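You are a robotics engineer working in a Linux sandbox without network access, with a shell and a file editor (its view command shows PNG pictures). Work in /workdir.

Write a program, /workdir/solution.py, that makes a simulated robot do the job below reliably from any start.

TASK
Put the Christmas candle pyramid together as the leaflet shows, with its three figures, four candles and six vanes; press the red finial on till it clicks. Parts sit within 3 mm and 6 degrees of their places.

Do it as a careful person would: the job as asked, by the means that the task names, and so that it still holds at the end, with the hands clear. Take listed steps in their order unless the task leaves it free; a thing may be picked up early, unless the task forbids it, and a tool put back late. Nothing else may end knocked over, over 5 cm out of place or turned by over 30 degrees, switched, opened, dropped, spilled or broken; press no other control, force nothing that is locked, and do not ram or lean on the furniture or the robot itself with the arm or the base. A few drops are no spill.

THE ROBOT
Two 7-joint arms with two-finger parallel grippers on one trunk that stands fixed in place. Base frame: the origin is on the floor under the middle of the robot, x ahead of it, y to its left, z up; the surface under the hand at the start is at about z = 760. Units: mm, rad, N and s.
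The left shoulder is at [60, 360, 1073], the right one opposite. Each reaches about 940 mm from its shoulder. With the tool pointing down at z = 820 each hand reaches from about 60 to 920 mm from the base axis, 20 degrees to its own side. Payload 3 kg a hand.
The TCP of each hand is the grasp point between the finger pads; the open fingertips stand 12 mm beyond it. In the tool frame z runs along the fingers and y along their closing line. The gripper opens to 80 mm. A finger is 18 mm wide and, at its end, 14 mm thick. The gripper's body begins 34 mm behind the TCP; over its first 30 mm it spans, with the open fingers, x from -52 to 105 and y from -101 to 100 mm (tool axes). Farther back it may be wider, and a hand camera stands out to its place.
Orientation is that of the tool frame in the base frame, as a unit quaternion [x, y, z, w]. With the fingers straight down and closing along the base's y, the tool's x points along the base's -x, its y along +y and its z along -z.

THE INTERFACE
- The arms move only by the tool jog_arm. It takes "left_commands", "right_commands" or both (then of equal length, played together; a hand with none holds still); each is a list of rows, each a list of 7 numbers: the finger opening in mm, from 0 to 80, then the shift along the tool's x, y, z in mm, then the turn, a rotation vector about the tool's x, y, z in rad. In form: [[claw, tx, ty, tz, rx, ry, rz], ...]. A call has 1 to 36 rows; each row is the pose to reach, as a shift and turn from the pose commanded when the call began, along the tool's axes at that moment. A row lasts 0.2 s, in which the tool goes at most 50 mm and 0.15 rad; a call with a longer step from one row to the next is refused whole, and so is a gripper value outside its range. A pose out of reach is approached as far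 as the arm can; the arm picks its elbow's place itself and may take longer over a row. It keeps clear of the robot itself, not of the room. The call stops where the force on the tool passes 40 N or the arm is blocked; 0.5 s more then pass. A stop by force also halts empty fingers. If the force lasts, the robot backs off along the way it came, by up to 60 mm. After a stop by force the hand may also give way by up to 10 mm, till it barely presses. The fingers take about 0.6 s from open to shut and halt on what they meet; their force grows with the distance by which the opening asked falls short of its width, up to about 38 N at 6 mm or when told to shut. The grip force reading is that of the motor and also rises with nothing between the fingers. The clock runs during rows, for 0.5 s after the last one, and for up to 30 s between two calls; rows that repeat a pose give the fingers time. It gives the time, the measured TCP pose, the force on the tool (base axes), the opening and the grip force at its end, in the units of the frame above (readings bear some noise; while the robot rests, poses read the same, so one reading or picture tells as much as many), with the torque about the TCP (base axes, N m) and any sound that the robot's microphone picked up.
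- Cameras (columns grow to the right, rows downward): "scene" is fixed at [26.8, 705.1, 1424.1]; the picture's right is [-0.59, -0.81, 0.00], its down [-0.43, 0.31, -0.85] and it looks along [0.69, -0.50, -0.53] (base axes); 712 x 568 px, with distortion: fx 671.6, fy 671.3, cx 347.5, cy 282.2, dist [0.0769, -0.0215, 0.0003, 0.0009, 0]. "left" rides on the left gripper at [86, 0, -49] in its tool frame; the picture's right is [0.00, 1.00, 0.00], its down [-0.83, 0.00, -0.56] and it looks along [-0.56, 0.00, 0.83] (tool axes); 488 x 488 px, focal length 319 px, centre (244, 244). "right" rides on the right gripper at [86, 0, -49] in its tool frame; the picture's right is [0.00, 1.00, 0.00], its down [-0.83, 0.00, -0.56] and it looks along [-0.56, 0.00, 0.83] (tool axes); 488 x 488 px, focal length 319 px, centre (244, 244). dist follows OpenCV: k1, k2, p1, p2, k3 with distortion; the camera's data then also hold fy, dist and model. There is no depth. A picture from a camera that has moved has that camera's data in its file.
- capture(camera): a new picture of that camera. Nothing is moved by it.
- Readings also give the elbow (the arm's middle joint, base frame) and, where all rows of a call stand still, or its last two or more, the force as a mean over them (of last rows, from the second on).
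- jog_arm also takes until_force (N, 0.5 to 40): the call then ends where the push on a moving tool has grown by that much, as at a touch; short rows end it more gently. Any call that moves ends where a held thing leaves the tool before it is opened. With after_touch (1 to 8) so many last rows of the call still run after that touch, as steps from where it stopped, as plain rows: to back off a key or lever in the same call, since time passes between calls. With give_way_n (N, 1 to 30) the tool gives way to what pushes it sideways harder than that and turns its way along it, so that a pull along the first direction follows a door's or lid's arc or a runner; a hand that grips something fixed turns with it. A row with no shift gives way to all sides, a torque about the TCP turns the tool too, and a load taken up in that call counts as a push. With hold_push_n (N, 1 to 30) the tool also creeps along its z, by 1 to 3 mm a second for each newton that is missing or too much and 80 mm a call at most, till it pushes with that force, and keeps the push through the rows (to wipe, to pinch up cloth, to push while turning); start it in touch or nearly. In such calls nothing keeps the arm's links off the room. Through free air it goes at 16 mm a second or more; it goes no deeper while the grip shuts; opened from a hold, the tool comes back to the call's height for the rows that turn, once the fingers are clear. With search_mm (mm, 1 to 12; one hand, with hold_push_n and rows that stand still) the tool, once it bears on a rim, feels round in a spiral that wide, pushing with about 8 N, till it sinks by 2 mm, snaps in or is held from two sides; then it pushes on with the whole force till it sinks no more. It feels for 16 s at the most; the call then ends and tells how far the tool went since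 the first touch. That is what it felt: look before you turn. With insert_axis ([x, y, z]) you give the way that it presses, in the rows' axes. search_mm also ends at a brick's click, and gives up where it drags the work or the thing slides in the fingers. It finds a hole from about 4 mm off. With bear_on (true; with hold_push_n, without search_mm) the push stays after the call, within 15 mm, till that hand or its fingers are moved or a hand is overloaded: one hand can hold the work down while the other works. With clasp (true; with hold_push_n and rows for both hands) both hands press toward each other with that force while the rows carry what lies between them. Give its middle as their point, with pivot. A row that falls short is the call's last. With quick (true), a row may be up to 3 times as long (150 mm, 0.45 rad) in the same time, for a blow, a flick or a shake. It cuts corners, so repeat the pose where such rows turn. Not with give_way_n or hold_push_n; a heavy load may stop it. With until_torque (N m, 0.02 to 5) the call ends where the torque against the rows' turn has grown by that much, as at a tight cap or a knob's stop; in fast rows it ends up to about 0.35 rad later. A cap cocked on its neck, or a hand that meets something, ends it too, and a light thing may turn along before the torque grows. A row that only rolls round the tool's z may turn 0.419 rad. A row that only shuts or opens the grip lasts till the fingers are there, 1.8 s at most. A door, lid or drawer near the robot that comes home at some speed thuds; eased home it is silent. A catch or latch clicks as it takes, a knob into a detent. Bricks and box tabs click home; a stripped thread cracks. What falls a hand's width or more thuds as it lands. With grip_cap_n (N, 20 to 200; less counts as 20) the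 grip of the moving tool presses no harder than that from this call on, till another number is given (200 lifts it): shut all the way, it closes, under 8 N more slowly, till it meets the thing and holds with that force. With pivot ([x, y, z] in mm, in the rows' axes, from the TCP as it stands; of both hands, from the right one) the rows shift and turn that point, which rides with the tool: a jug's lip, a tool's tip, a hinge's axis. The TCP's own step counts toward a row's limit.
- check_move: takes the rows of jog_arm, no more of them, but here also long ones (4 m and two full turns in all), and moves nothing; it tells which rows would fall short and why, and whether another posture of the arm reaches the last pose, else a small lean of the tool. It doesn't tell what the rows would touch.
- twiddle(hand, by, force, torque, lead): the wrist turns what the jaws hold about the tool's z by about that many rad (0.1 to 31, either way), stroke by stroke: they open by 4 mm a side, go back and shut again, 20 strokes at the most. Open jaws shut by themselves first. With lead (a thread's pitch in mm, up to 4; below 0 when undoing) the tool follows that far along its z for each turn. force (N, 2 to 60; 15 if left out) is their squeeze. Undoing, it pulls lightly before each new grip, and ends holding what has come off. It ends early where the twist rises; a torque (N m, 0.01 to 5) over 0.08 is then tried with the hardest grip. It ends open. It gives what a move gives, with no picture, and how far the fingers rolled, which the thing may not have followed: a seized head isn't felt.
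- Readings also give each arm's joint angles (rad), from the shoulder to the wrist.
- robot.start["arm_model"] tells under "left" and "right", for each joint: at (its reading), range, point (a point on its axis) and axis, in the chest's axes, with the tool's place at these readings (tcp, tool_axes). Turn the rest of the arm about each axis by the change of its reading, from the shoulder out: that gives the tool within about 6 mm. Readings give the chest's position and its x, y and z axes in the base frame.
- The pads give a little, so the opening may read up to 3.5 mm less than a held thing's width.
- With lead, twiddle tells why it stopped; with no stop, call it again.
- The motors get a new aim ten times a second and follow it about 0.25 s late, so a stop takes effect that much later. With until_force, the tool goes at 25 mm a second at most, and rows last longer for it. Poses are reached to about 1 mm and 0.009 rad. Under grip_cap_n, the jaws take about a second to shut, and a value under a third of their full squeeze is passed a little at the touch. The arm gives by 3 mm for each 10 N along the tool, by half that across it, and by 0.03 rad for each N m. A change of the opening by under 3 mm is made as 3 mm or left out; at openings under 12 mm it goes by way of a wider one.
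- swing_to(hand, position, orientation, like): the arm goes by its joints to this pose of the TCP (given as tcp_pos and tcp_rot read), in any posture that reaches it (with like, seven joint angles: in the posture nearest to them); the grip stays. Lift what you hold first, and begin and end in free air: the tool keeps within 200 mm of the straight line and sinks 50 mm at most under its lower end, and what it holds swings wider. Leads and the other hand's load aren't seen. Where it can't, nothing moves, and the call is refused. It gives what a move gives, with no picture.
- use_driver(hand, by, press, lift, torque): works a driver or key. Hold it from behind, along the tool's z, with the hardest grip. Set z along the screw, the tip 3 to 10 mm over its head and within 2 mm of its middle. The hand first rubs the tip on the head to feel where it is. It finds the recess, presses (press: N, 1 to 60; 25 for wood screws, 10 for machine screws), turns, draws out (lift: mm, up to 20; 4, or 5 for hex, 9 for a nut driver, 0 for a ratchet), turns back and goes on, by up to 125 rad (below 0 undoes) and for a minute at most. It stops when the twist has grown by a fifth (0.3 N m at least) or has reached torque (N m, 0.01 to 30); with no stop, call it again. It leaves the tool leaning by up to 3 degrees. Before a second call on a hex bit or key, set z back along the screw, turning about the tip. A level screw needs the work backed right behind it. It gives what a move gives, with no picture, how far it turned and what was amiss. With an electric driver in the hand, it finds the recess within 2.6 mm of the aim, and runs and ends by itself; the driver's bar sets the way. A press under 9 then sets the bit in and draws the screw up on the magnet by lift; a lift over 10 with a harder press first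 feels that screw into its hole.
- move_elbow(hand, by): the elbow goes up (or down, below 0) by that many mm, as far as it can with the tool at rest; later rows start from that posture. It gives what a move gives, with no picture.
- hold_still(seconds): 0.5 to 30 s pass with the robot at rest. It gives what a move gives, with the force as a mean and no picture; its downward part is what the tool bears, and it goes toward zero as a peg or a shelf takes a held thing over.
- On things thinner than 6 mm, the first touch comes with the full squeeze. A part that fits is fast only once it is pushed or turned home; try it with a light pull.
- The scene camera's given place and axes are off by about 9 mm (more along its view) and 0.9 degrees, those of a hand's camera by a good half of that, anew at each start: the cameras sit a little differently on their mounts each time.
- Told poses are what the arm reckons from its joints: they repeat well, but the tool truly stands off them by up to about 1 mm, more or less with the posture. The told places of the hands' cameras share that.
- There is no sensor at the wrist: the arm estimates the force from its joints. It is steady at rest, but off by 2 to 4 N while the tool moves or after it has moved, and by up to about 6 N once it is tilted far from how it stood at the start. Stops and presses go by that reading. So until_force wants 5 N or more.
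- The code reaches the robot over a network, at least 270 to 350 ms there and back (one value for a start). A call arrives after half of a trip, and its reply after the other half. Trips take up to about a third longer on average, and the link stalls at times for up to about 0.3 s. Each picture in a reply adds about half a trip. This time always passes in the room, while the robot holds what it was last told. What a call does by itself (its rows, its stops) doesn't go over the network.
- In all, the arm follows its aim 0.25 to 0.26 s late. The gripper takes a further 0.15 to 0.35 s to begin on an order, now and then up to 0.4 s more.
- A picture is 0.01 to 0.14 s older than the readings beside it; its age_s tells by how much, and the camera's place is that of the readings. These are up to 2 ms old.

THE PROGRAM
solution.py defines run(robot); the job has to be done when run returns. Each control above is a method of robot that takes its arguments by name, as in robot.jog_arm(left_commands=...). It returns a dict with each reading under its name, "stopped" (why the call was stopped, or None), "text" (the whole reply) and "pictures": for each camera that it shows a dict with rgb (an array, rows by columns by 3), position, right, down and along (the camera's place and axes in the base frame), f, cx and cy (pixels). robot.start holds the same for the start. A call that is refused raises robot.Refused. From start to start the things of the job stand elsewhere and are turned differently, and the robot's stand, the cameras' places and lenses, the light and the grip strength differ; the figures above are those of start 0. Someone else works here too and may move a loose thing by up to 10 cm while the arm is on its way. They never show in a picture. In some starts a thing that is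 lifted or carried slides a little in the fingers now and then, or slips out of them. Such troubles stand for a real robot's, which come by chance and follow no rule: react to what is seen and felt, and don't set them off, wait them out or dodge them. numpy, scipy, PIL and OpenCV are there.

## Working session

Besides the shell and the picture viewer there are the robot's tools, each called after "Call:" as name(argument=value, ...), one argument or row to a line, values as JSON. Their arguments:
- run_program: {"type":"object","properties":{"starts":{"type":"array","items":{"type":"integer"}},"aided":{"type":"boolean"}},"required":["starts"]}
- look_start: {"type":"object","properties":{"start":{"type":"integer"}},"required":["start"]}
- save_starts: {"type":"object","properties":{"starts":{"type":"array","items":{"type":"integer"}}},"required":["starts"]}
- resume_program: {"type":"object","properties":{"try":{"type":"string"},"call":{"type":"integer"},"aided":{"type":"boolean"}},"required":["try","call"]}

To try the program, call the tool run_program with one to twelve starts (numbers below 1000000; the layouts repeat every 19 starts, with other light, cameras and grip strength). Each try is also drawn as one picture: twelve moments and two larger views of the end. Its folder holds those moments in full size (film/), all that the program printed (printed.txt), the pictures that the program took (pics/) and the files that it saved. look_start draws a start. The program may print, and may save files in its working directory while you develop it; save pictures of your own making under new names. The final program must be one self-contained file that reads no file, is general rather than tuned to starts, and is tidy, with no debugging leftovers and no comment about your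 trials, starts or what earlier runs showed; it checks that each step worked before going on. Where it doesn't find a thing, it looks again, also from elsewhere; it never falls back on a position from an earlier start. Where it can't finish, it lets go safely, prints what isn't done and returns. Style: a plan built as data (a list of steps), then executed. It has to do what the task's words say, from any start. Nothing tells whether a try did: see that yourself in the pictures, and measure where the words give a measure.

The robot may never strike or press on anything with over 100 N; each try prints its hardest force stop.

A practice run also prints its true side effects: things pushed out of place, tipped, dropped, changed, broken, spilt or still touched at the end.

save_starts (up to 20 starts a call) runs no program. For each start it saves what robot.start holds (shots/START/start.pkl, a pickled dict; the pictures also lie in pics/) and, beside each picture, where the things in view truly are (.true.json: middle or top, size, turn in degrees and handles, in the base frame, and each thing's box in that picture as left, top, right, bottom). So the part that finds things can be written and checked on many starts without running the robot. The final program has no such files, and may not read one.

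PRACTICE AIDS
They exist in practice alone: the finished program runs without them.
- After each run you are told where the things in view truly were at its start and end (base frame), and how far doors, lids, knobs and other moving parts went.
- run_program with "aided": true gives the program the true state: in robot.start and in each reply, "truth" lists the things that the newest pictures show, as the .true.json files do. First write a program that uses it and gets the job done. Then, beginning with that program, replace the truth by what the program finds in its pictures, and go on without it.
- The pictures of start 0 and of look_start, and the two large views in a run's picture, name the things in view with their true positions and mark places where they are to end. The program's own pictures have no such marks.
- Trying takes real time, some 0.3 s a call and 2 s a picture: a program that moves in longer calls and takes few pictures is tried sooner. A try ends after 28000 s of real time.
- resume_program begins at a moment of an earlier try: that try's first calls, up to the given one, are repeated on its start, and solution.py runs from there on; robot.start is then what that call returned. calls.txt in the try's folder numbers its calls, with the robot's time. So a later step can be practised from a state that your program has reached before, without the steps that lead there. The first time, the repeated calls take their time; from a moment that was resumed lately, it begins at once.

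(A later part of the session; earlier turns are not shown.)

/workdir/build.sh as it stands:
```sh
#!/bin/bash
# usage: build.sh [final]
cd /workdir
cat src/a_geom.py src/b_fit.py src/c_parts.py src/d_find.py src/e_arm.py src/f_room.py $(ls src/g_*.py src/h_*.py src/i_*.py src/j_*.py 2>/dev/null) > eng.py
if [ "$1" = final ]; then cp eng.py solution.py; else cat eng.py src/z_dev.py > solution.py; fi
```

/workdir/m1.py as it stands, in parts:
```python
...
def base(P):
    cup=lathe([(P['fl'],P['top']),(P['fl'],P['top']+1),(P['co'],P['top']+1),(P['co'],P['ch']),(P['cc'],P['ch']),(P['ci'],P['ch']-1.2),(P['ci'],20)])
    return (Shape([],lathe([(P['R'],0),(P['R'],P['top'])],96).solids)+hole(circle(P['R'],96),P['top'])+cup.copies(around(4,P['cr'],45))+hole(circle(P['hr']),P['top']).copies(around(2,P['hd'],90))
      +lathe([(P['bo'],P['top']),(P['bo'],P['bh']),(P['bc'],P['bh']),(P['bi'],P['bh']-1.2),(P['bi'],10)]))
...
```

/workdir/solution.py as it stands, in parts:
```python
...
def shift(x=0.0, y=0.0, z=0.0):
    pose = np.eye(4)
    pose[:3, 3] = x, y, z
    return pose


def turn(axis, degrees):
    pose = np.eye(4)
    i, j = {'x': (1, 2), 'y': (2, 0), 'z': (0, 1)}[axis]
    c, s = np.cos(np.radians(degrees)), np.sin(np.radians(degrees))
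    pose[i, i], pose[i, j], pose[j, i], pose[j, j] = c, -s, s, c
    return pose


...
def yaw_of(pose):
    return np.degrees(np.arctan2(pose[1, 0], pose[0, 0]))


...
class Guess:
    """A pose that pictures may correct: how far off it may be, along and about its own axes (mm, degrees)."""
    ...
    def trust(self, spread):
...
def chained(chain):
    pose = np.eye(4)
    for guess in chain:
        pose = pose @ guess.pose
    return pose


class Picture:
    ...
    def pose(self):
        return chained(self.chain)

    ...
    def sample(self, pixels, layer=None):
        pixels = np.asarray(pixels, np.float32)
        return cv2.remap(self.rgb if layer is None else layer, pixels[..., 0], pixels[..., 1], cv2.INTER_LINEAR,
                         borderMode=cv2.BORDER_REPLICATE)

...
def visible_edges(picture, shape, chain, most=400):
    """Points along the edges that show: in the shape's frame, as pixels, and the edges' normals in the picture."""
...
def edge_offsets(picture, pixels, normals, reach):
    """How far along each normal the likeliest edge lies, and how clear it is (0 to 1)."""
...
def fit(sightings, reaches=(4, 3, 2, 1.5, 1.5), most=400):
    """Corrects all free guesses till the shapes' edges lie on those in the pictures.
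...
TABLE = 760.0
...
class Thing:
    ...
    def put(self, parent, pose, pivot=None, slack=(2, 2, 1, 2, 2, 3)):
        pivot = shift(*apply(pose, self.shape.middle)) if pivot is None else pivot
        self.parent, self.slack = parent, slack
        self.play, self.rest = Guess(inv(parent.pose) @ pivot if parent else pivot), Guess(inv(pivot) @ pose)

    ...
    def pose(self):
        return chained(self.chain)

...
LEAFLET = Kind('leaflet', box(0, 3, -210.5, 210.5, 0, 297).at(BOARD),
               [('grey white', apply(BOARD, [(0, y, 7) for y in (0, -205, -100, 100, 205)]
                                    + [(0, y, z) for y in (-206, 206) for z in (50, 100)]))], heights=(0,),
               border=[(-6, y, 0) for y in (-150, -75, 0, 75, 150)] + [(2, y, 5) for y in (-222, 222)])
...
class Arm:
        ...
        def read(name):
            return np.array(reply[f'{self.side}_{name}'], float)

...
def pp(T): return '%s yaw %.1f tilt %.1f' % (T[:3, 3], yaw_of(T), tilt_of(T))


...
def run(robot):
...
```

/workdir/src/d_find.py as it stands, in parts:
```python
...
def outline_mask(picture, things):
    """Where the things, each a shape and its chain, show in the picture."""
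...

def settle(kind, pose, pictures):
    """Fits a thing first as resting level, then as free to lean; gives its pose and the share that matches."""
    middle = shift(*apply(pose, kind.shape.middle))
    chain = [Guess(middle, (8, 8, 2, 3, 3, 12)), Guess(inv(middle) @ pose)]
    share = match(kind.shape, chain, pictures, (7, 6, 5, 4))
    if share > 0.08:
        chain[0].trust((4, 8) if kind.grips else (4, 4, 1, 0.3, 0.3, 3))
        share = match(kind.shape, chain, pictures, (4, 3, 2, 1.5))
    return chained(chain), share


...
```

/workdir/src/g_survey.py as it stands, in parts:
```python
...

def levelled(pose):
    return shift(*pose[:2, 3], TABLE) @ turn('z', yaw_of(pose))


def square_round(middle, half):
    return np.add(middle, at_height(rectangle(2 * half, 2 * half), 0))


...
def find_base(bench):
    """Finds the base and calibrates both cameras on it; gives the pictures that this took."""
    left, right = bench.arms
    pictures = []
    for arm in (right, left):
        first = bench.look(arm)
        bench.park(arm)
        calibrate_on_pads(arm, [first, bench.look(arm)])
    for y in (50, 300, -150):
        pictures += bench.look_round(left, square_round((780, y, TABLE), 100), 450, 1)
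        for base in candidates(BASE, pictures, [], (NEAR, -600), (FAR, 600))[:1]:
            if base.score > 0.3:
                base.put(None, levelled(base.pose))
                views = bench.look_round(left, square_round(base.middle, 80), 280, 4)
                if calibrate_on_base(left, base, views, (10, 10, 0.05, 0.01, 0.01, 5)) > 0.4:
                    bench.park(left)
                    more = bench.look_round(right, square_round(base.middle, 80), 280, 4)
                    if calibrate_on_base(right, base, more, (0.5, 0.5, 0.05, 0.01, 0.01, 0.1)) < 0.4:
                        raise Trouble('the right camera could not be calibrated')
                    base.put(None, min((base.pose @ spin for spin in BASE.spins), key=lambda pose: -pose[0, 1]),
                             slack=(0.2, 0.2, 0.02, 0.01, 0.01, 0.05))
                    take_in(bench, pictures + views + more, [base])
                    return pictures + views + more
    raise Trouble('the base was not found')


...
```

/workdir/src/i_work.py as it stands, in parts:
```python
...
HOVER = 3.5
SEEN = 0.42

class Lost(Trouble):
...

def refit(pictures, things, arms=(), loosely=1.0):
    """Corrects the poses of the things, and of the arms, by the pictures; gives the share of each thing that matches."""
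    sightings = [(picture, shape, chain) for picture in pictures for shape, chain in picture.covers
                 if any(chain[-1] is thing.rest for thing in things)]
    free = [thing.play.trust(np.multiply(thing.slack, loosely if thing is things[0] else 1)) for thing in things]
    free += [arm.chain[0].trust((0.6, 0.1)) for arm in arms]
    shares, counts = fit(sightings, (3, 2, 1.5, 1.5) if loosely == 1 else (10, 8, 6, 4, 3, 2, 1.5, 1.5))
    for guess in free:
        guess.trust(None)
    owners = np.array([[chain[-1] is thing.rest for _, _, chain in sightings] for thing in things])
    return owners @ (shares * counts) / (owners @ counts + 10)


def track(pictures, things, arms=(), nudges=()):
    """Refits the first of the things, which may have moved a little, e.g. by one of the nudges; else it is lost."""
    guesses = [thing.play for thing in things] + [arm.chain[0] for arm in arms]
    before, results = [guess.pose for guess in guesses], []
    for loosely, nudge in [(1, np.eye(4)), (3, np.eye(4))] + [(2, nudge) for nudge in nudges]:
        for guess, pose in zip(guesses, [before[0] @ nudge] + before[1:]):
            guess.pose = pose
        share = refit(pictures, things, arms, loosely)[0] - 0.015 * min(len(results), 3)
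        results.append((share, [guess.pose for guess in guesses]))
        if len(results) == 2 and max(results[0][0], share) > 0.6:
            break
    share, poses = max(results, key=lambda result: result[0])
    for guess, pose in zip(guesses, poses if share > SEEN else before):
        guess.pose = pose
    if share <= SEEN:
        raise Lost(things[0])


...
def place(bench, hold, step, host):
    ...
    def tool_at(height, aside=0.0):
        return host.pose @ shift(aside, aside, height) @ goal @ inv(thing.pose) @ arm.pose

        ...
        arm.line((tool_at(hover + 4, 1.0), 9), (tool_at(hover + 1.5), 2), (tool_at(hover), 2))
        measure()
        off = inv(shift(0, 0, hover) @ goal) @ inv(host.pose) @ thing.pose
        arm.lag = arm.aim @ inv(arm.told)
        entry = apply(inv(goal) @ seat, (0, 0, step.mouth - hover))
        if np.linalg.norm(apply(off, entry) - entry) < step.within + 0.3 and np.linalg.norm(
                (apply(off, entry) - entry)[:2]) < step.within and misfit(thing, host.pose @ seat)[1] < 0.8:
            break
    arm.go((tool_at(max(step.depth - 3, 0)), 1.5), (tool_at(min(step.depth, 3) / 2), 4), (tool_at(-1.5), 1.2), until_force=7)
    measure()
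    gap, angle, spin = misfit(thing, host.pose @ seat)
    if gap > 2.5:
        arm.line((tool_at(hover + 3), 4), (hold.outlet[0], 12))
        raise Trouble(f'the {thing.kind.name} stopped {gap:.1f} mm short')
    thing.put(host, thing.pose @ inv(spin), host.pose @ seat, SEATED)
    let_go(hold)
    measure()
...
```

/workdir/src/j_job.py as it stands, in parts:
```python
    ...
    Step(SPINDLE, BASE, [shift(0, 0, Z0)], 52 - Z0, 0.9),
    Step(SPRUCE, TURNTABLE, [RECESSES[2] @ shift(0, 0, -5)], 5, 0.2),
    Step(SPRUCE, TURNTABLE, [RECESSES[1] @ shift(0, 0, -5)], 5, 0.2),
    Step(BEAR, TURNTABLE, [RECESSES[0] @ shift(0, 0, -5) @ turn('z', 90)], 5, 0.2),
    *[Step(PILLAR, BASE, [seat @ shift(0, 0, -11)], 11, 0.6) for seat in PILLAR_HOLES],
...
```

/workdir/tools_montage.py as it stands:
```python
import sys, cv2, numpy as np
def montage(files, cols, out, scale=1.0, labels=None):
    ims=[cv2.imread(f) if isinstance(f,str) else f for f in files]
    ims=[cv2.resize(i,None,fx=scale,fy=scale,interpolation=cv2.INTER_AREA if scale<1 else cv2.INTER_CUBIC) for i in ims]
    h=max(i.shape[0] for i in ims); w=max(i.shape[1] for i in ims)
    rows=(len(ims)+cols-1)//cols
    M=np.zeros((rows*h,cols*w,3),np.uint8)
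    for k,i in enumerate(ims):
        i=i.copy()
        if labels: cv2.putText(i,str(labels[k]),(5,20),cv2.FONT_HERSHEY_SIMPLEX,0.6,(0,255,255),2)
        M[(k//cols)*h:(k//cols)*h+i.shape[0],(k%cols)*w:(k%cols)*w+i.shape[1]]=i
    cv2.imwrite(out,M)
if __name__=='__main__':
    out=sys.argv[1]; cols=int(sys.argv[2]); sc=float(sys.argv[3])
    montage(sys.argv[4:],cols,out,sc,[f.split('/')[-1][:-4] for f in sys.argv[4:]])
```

View /workdir/tmp/a.png

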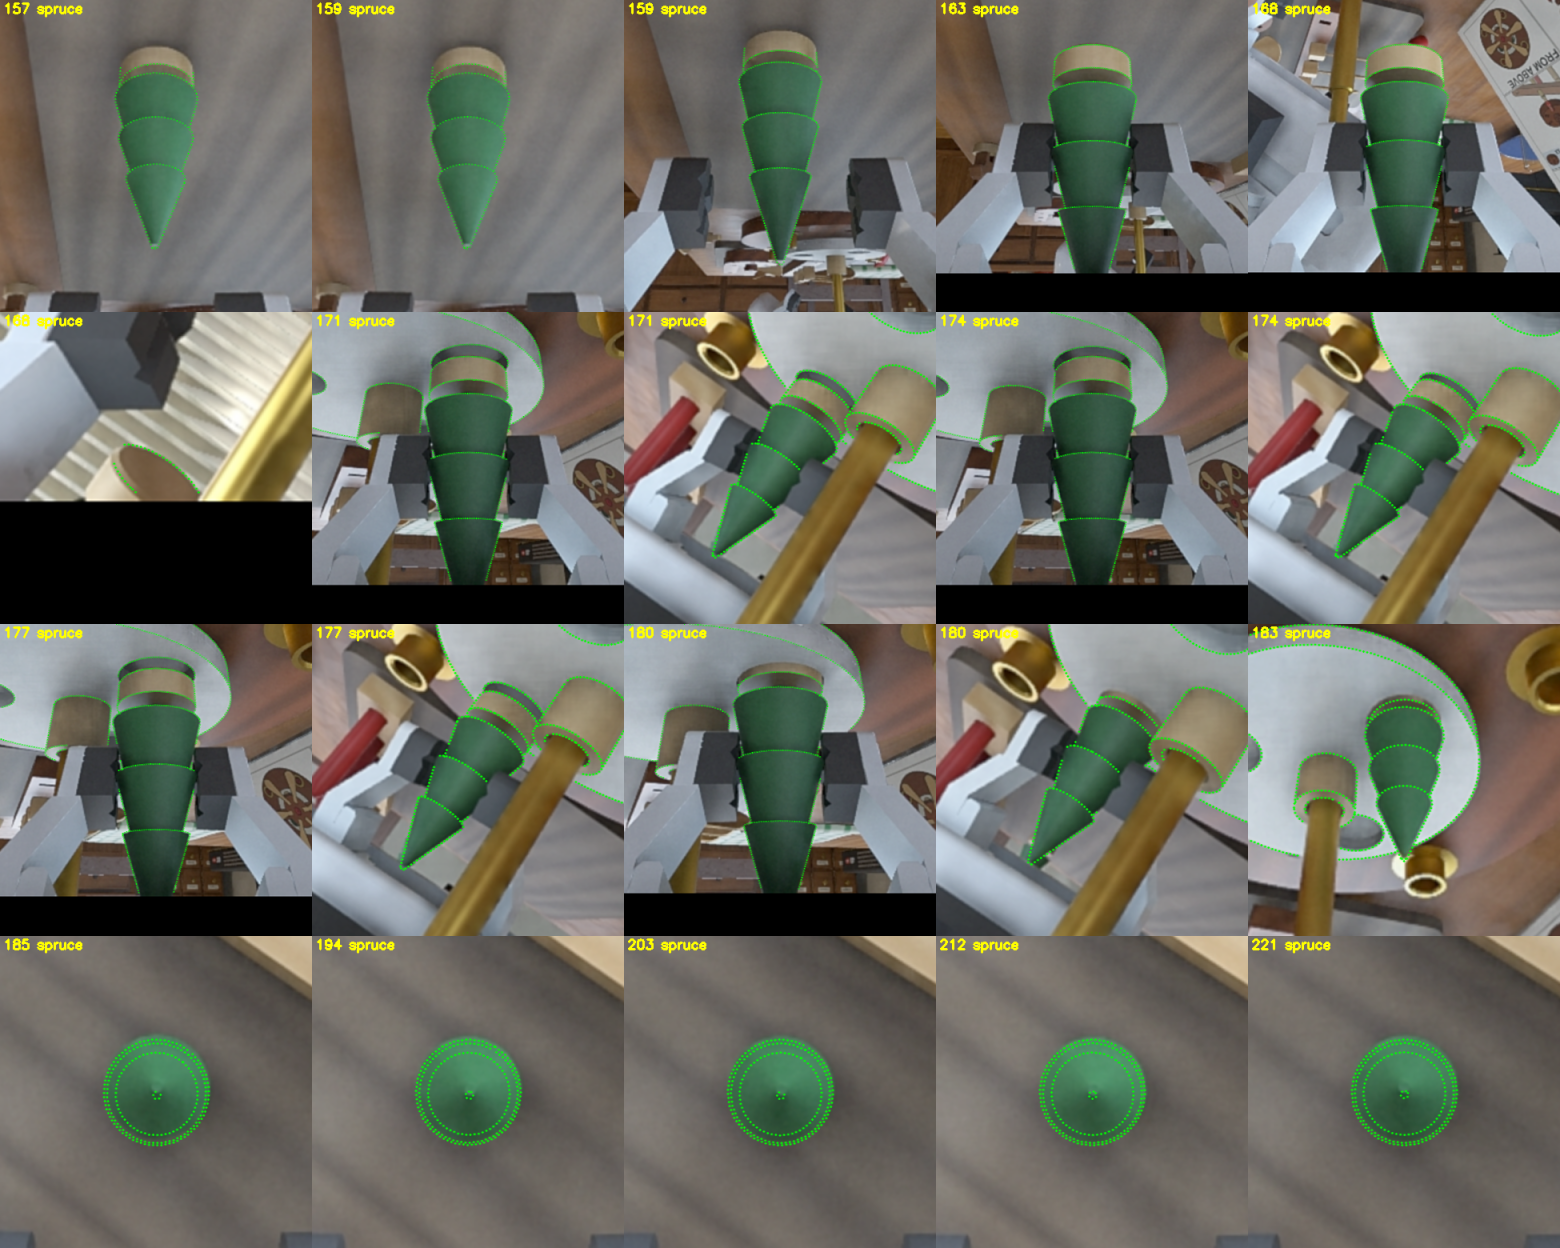

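```bash
cd /workdir && python - <<'E'
p='src/i_work.py'; s=open(p).read()
old=s[s.index("def refit("):s.index("def track(")]
new='''def agreement(pictures, thing):
    """The share of a thing's edges that the pictures bear out; inner edges that don't show count for little."""
    found, sought = 0.0, 10.0
    for picture, shape, chain in sightings_of(pictures, [thing]):
        _, pixels, normals = visible_edges(picture, shape, chain)
        if len(pixels):
            offset, clear = edge_offsets(picture, pixels, normals, 1.5)
            matched = clear * np.exp(-(offset / 1.1) ** 2)
            inner = picture.sample([pixels + 4 * normals, pixels - 4 * normals], outline_mask(picture, [(shape, chain)])).all(0)
            found, sought = found + matched.sum(), sought + np.where(inner, 0.3 + 0.7 * matched, 1).sum()
    return found / sought


def sightings_of(pictures, things):
    return [(picture, shape, chain) for picture in pictures for shape, chain in picture.covers
            if any(chain[-1] is thing.rest for thing in things)]


def refit(pictures, things, arms=(), loosely=1.0):
    """Corrects the poses of the things, and of the arms, by the pictures; tells how well the first one agrees."""
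    free = [thing.play.trust(np.multiply(thing.slack, loosely if thing is things[0] else 1)) for thing in things]
    free += [arm.chain[0].trust((0.6, 0.1)) for arm in arms]
    fit(sightings_of(pictures, things), (3, 2, 1.5, 1.5) if loosely == 1 else (10, 8, 6, 4, 3, 2, 1.5, 1.5))
    for guess in free:
        guess.trust(None)
    return agreement(pictures, things[0])


'''
s=s.replace(old,new).replace("refit(pictures, things, arms, loosely)[0] - 0.015","refit(pictures, things, arms, loosely) - 0.01").replace("SEEN = 0.42","SEEN = 0.5").replace("share) > 0.6:","share) > 0.7:")
s=s.replace("(tool_at(-1.5), 1.2)","(tool_at(-1.0), 1.2)")
open(p,'w').write(s)
p='src/j_job.py'; s=open(p).read()
s=s.replace("shift(0, 0, -5)], 5, 0.2)","shift(0, 0, -6)], 6, 0.3)").replace("shift(0, 0, -5) @ turn('z', 90)], 5, 0.2)","shift(0, 0, -6) @ turn('z', 90)], 6, 0.3)")
open(p,'w').write(s)
p='src/d_find.py'; s=open(p).read()
s=s.replace('''    return chained(chain), share
''','''    return chained(chain) if kind.grips else levelled(chained(chain), kind.heights[0]), share
''').replace('''def settle(''','''def levelled(pose, height=0):
    return shift(*pose[:2, 3], TABLE + height) @ turn('z', yaw_of(pose))


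def settle(''').replace("chain = [Guess(middle, (8, 8, 2, 3, 3, 12))","chain = [Guess(middle, (8, 8, 2, 3, 3, 12))")
open(p,'w').write(s)
p='src/g_survey.py'; s=open(p).read()
s=s.replace(s[s.index("def levelled"):s.index("def square_round")],"").replace("                base.put(None, levelled(base.pose))\n","")
open(p,'w').write(s)
E
python - <<'E'
import sys; sys.path.insert(0,'/workdir')
import subprocess; subprocess.run('/workdir/build.sh')
from solution import *
print([pp(r) for r in LEAFLET.rests])
E
echo '{"from":"017_start23/ck03.pkl","until":8,"keep":1}' > dev.json
```

```text
['[0.  0.  1.4] yaw 0.0 tilt 0.0']
```

Call:
resume_program(
  try="017_start23",
  call=183,
)

```text
start 23: the program ran to its end; ended at 348 s after 7 calls; force stops 0; side effects: none; picture: runs/018_start23/film.png
truly, at the start (base frame, mm): pyramid base middle [770.0, 20.0, 776.0], turned -90.0 degrees; pyramid turntable middle [707.0, 242.0, 785.0], turned -90.0 degrees; pyramid spindle middle [854.0, 405.0, 874.0], turned -90.0 degrees; little spruce middle [666.0, 431.0, 803.0], turned -90.0 degrees; little spruce middle [792.0, 399.0, 803.0], turned -28.0 degrees; turned pillar middle [854.0, 449.0, 849.0], turned -90.0 degrees; turned pillar middle [854.0, 361.0, 849.0], turned -90.0 degrees; cross beam middle [638.0, -333.0, 776.0], turned -92.0 degrees; pyramid candle middle [854.0, 317.0, 807.0], turned -90.0 degrees; pyramid candle middle [854.0, 273.0, 807.0], turned -90.0 degrees; pyramid candle middle [855.0, 229.0, 807.0], turned -90.0 degrees; pyramid candle middle [855.0, 185.0, 807.0], turned -90.0 degrees; rotor hub middle [673.0, -169.0, 783.0], turned -92.0 degrees; rotor vane middle [598.0, -8.0, 772.0], turned 111.0 degrees; rotor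 vane middle [806.0, -207.0, 789.0], turned -2.0 degrees; rotor vane middle [804.0, -258.0, 789.0], turned -2.0 degrees
truly, at the end (base frame, mm): pyramid base middle [770.0, 20.0, 776.0], turned -90.0 degrees; pyramid turntable middle [770.0, 20.0, 797.0], turned -90.0 degrees; pyramid spindle middle [770.0, 20.0, 870.0], turned -116.0 degrees; little bear middle [587.0, 154.0, 776.0], turned 107.0 degrees; little spruce middle [790.0, 54.0, 819.0], turned -76.0 degrees; little spruce middle [829.0, 420.0, 791.0], turned -60.0 degrees; turned pillar middle [854.0, 449.0, 849.0], turned -88.0 degrees; turned pillar middle [854.0, 361.0, 849.0], turned -90.0 degrees; cross beam middle [638.0, -333.0, 776.0], turned -92.0 degrees; pyramid candle middle [854.0, 317.0, 807.0], turned -90.0 degrees; pyramid candle middle [854.0, 273.0, 807.0], turned -90.0 degrees; pyramid candle middle [855.0, 229.0, 807.0], turned -90.0 degrees; pyramid candle middle [855.0, 185.0, 807.0], turned -90.0 degrees; rotor vane middle [598.0, -8.0, 772.0], turned 111.0 degrees; red finial middle [888.0, -179.0, 778.0], turned -19.0 degrees; candle board middle [756.0, 317.0, 772.0], turned -90.0 degrees
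spruce: the left hand was stopped: stopped in row 5 (left hand): the held thing left the tool; the commanded pose is now the measured one
spruce: there is no way to put a spruce in
spruce: there is no way to put a spruce in
spruce: there is no way to put a spruce in
spruce: there is no way to put a spruce in
FAILED at step 3 Trouble('there is no way to put a spruce in')
calls 190 sim 348.2 real 14 cpu 2
```

```bash
cd /workdir/runs/018_start23 && cat log.txt | cut -c1-260 | head -12; ls . film pics
```

```text
 183   336s choose spruce cost 4.4 [792.64 399.71 772.93] yaw -4.6 tilt 0.2 l[w17 o33 at [ 2  0 49] lean 40 az 216]  -> l[w17 o33 at [ 2  0 49] lean 40 az 220]
 184   340s     l swing_to   tcp [763.9 379.  859.8] F [0.9 0.  0.4] w 40.2 
 185   340s   track spruce  0.52 n2 [793.88 400.95 772.14] yaw -4.5 tilt 2.4
 186   343s     l jog_arm 5  tcp [778.2 388.5 837.3] F [0.6 1.1 0.6] w 33.2 
 187   343s   track spruce  0.52 n2 [793.63 400.76 771.73] yaw -4.1 tilt 1.5
 188   345s     l jog_arm 5 {'until_force': 12} tcp [791.1 398.1 820.8] F [ 0.7 -0.8  1.2] w 33.2 
 189   346s     l jog_arm 1  tcp [791.  397.7 821.3] F [-0.7  0.   2.8] w 18.8 
 190   348s     l jog_arm 13  tcp [790.5 398.2 845.6] F [ 0.5 -0.4  0.1] w 0.0 STOP stopped in row 5 (left hand): the held thing left the tool; the commanded pose is now the measured one
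 190   348s choose NONE ['[792.81 401.15 797.12] yaw -144.0 tilt 1.4']
 190   348s choose NONE ['[792.81 401.15 797.12] yaw -144.0 tilt 1.4']
 190   348s choose NONE ['[792.81 401.15 797.12] yaw -144.0 tilt 1.4']
 190   348s choose NONE ['[792.81 401.15 797.12] yaw -144.0 tilt 1.4']
.:
calls.txt
film
film.png
last.pkl
last.png
log.txt
pics
printed.txt
solution.py

film:
00_292s.png
01_292s.png
02_308s.png
03_308s.png
04_308s.png
05_326s.png
06_326s.png
07_343s.png
08_343s.png
09_343s.png
10_348s.png
11_348s.png

pics:
219_right.json
219_right.png
221_left.json
221_left.png
223_left.json
223_left.png
```

View /workdir/runs/018_start23/film.png

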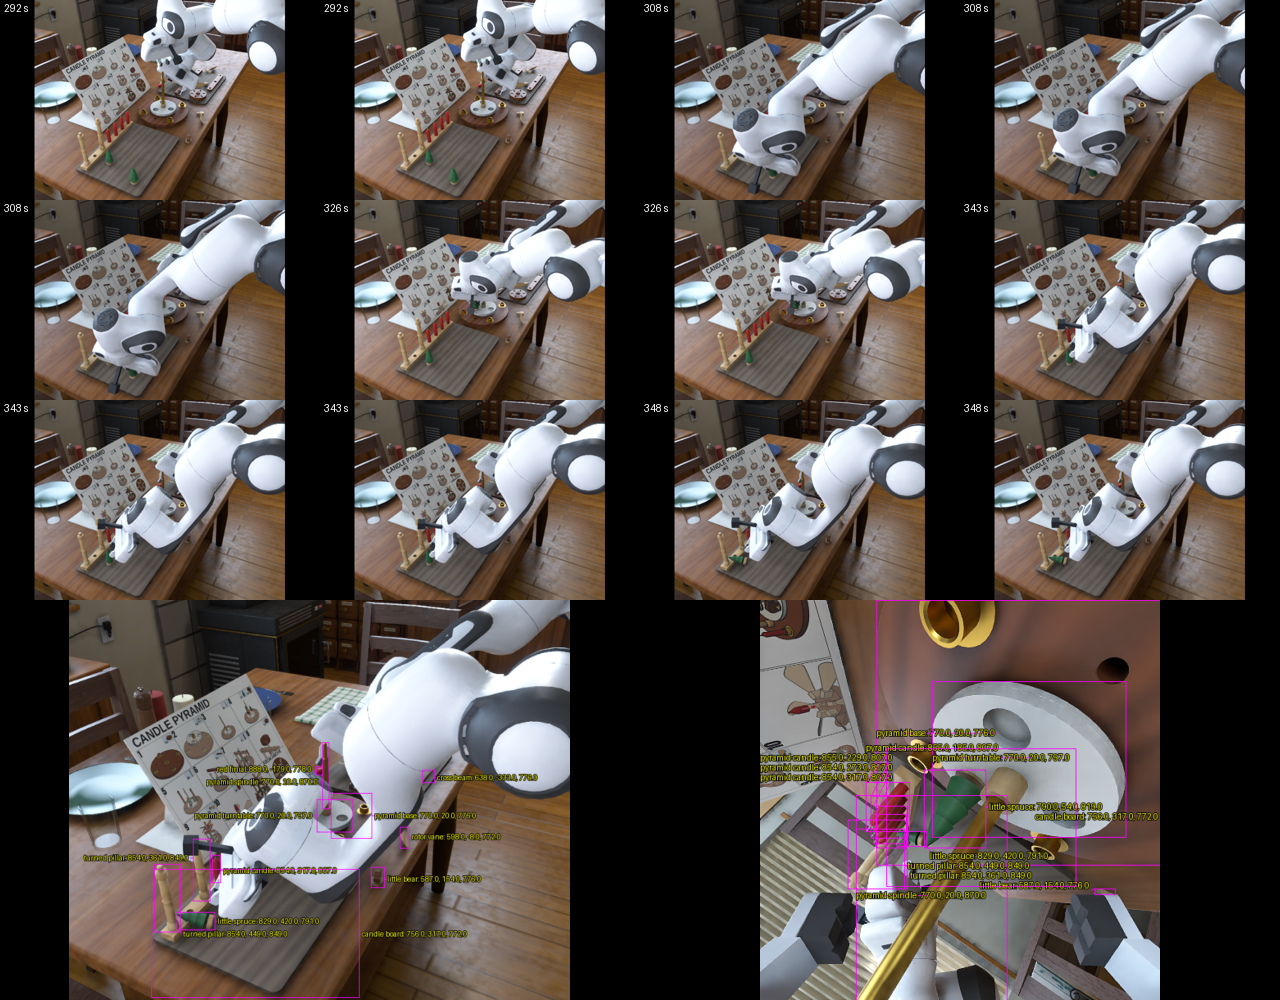

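```bash
cd /workdir/runs/018_start23 && python /workdir/tools_montage.py /workdir/tmp/a.png 2 1 pics/221_left.png pics/223_left.png; python -c "
import cv2,numpy as np
a=cv2.imread('/workdir/tmp/a.png'); b=cv2.imread('last.png')[:390,:976]; cv2.imwrite('/workdir/tmp/a.png',np.vstack([a,b]))"; head -c 1500 calls.txt | tail -5; tail -8 calls.txt
```

```text
77 174.5 s capture
78 177.5 s swing_to
79 179.7 s swing_to
80 180.1 s capture
81 18183 335.7 s capture
184 339.8 s swing_to
185 340.1 s capture
186 342.6 s jog_arm
187 342.9 s capture
188 345.0 s jog_arm
189 346.5 s jog_arm
190 348.2 s jog_arm
```

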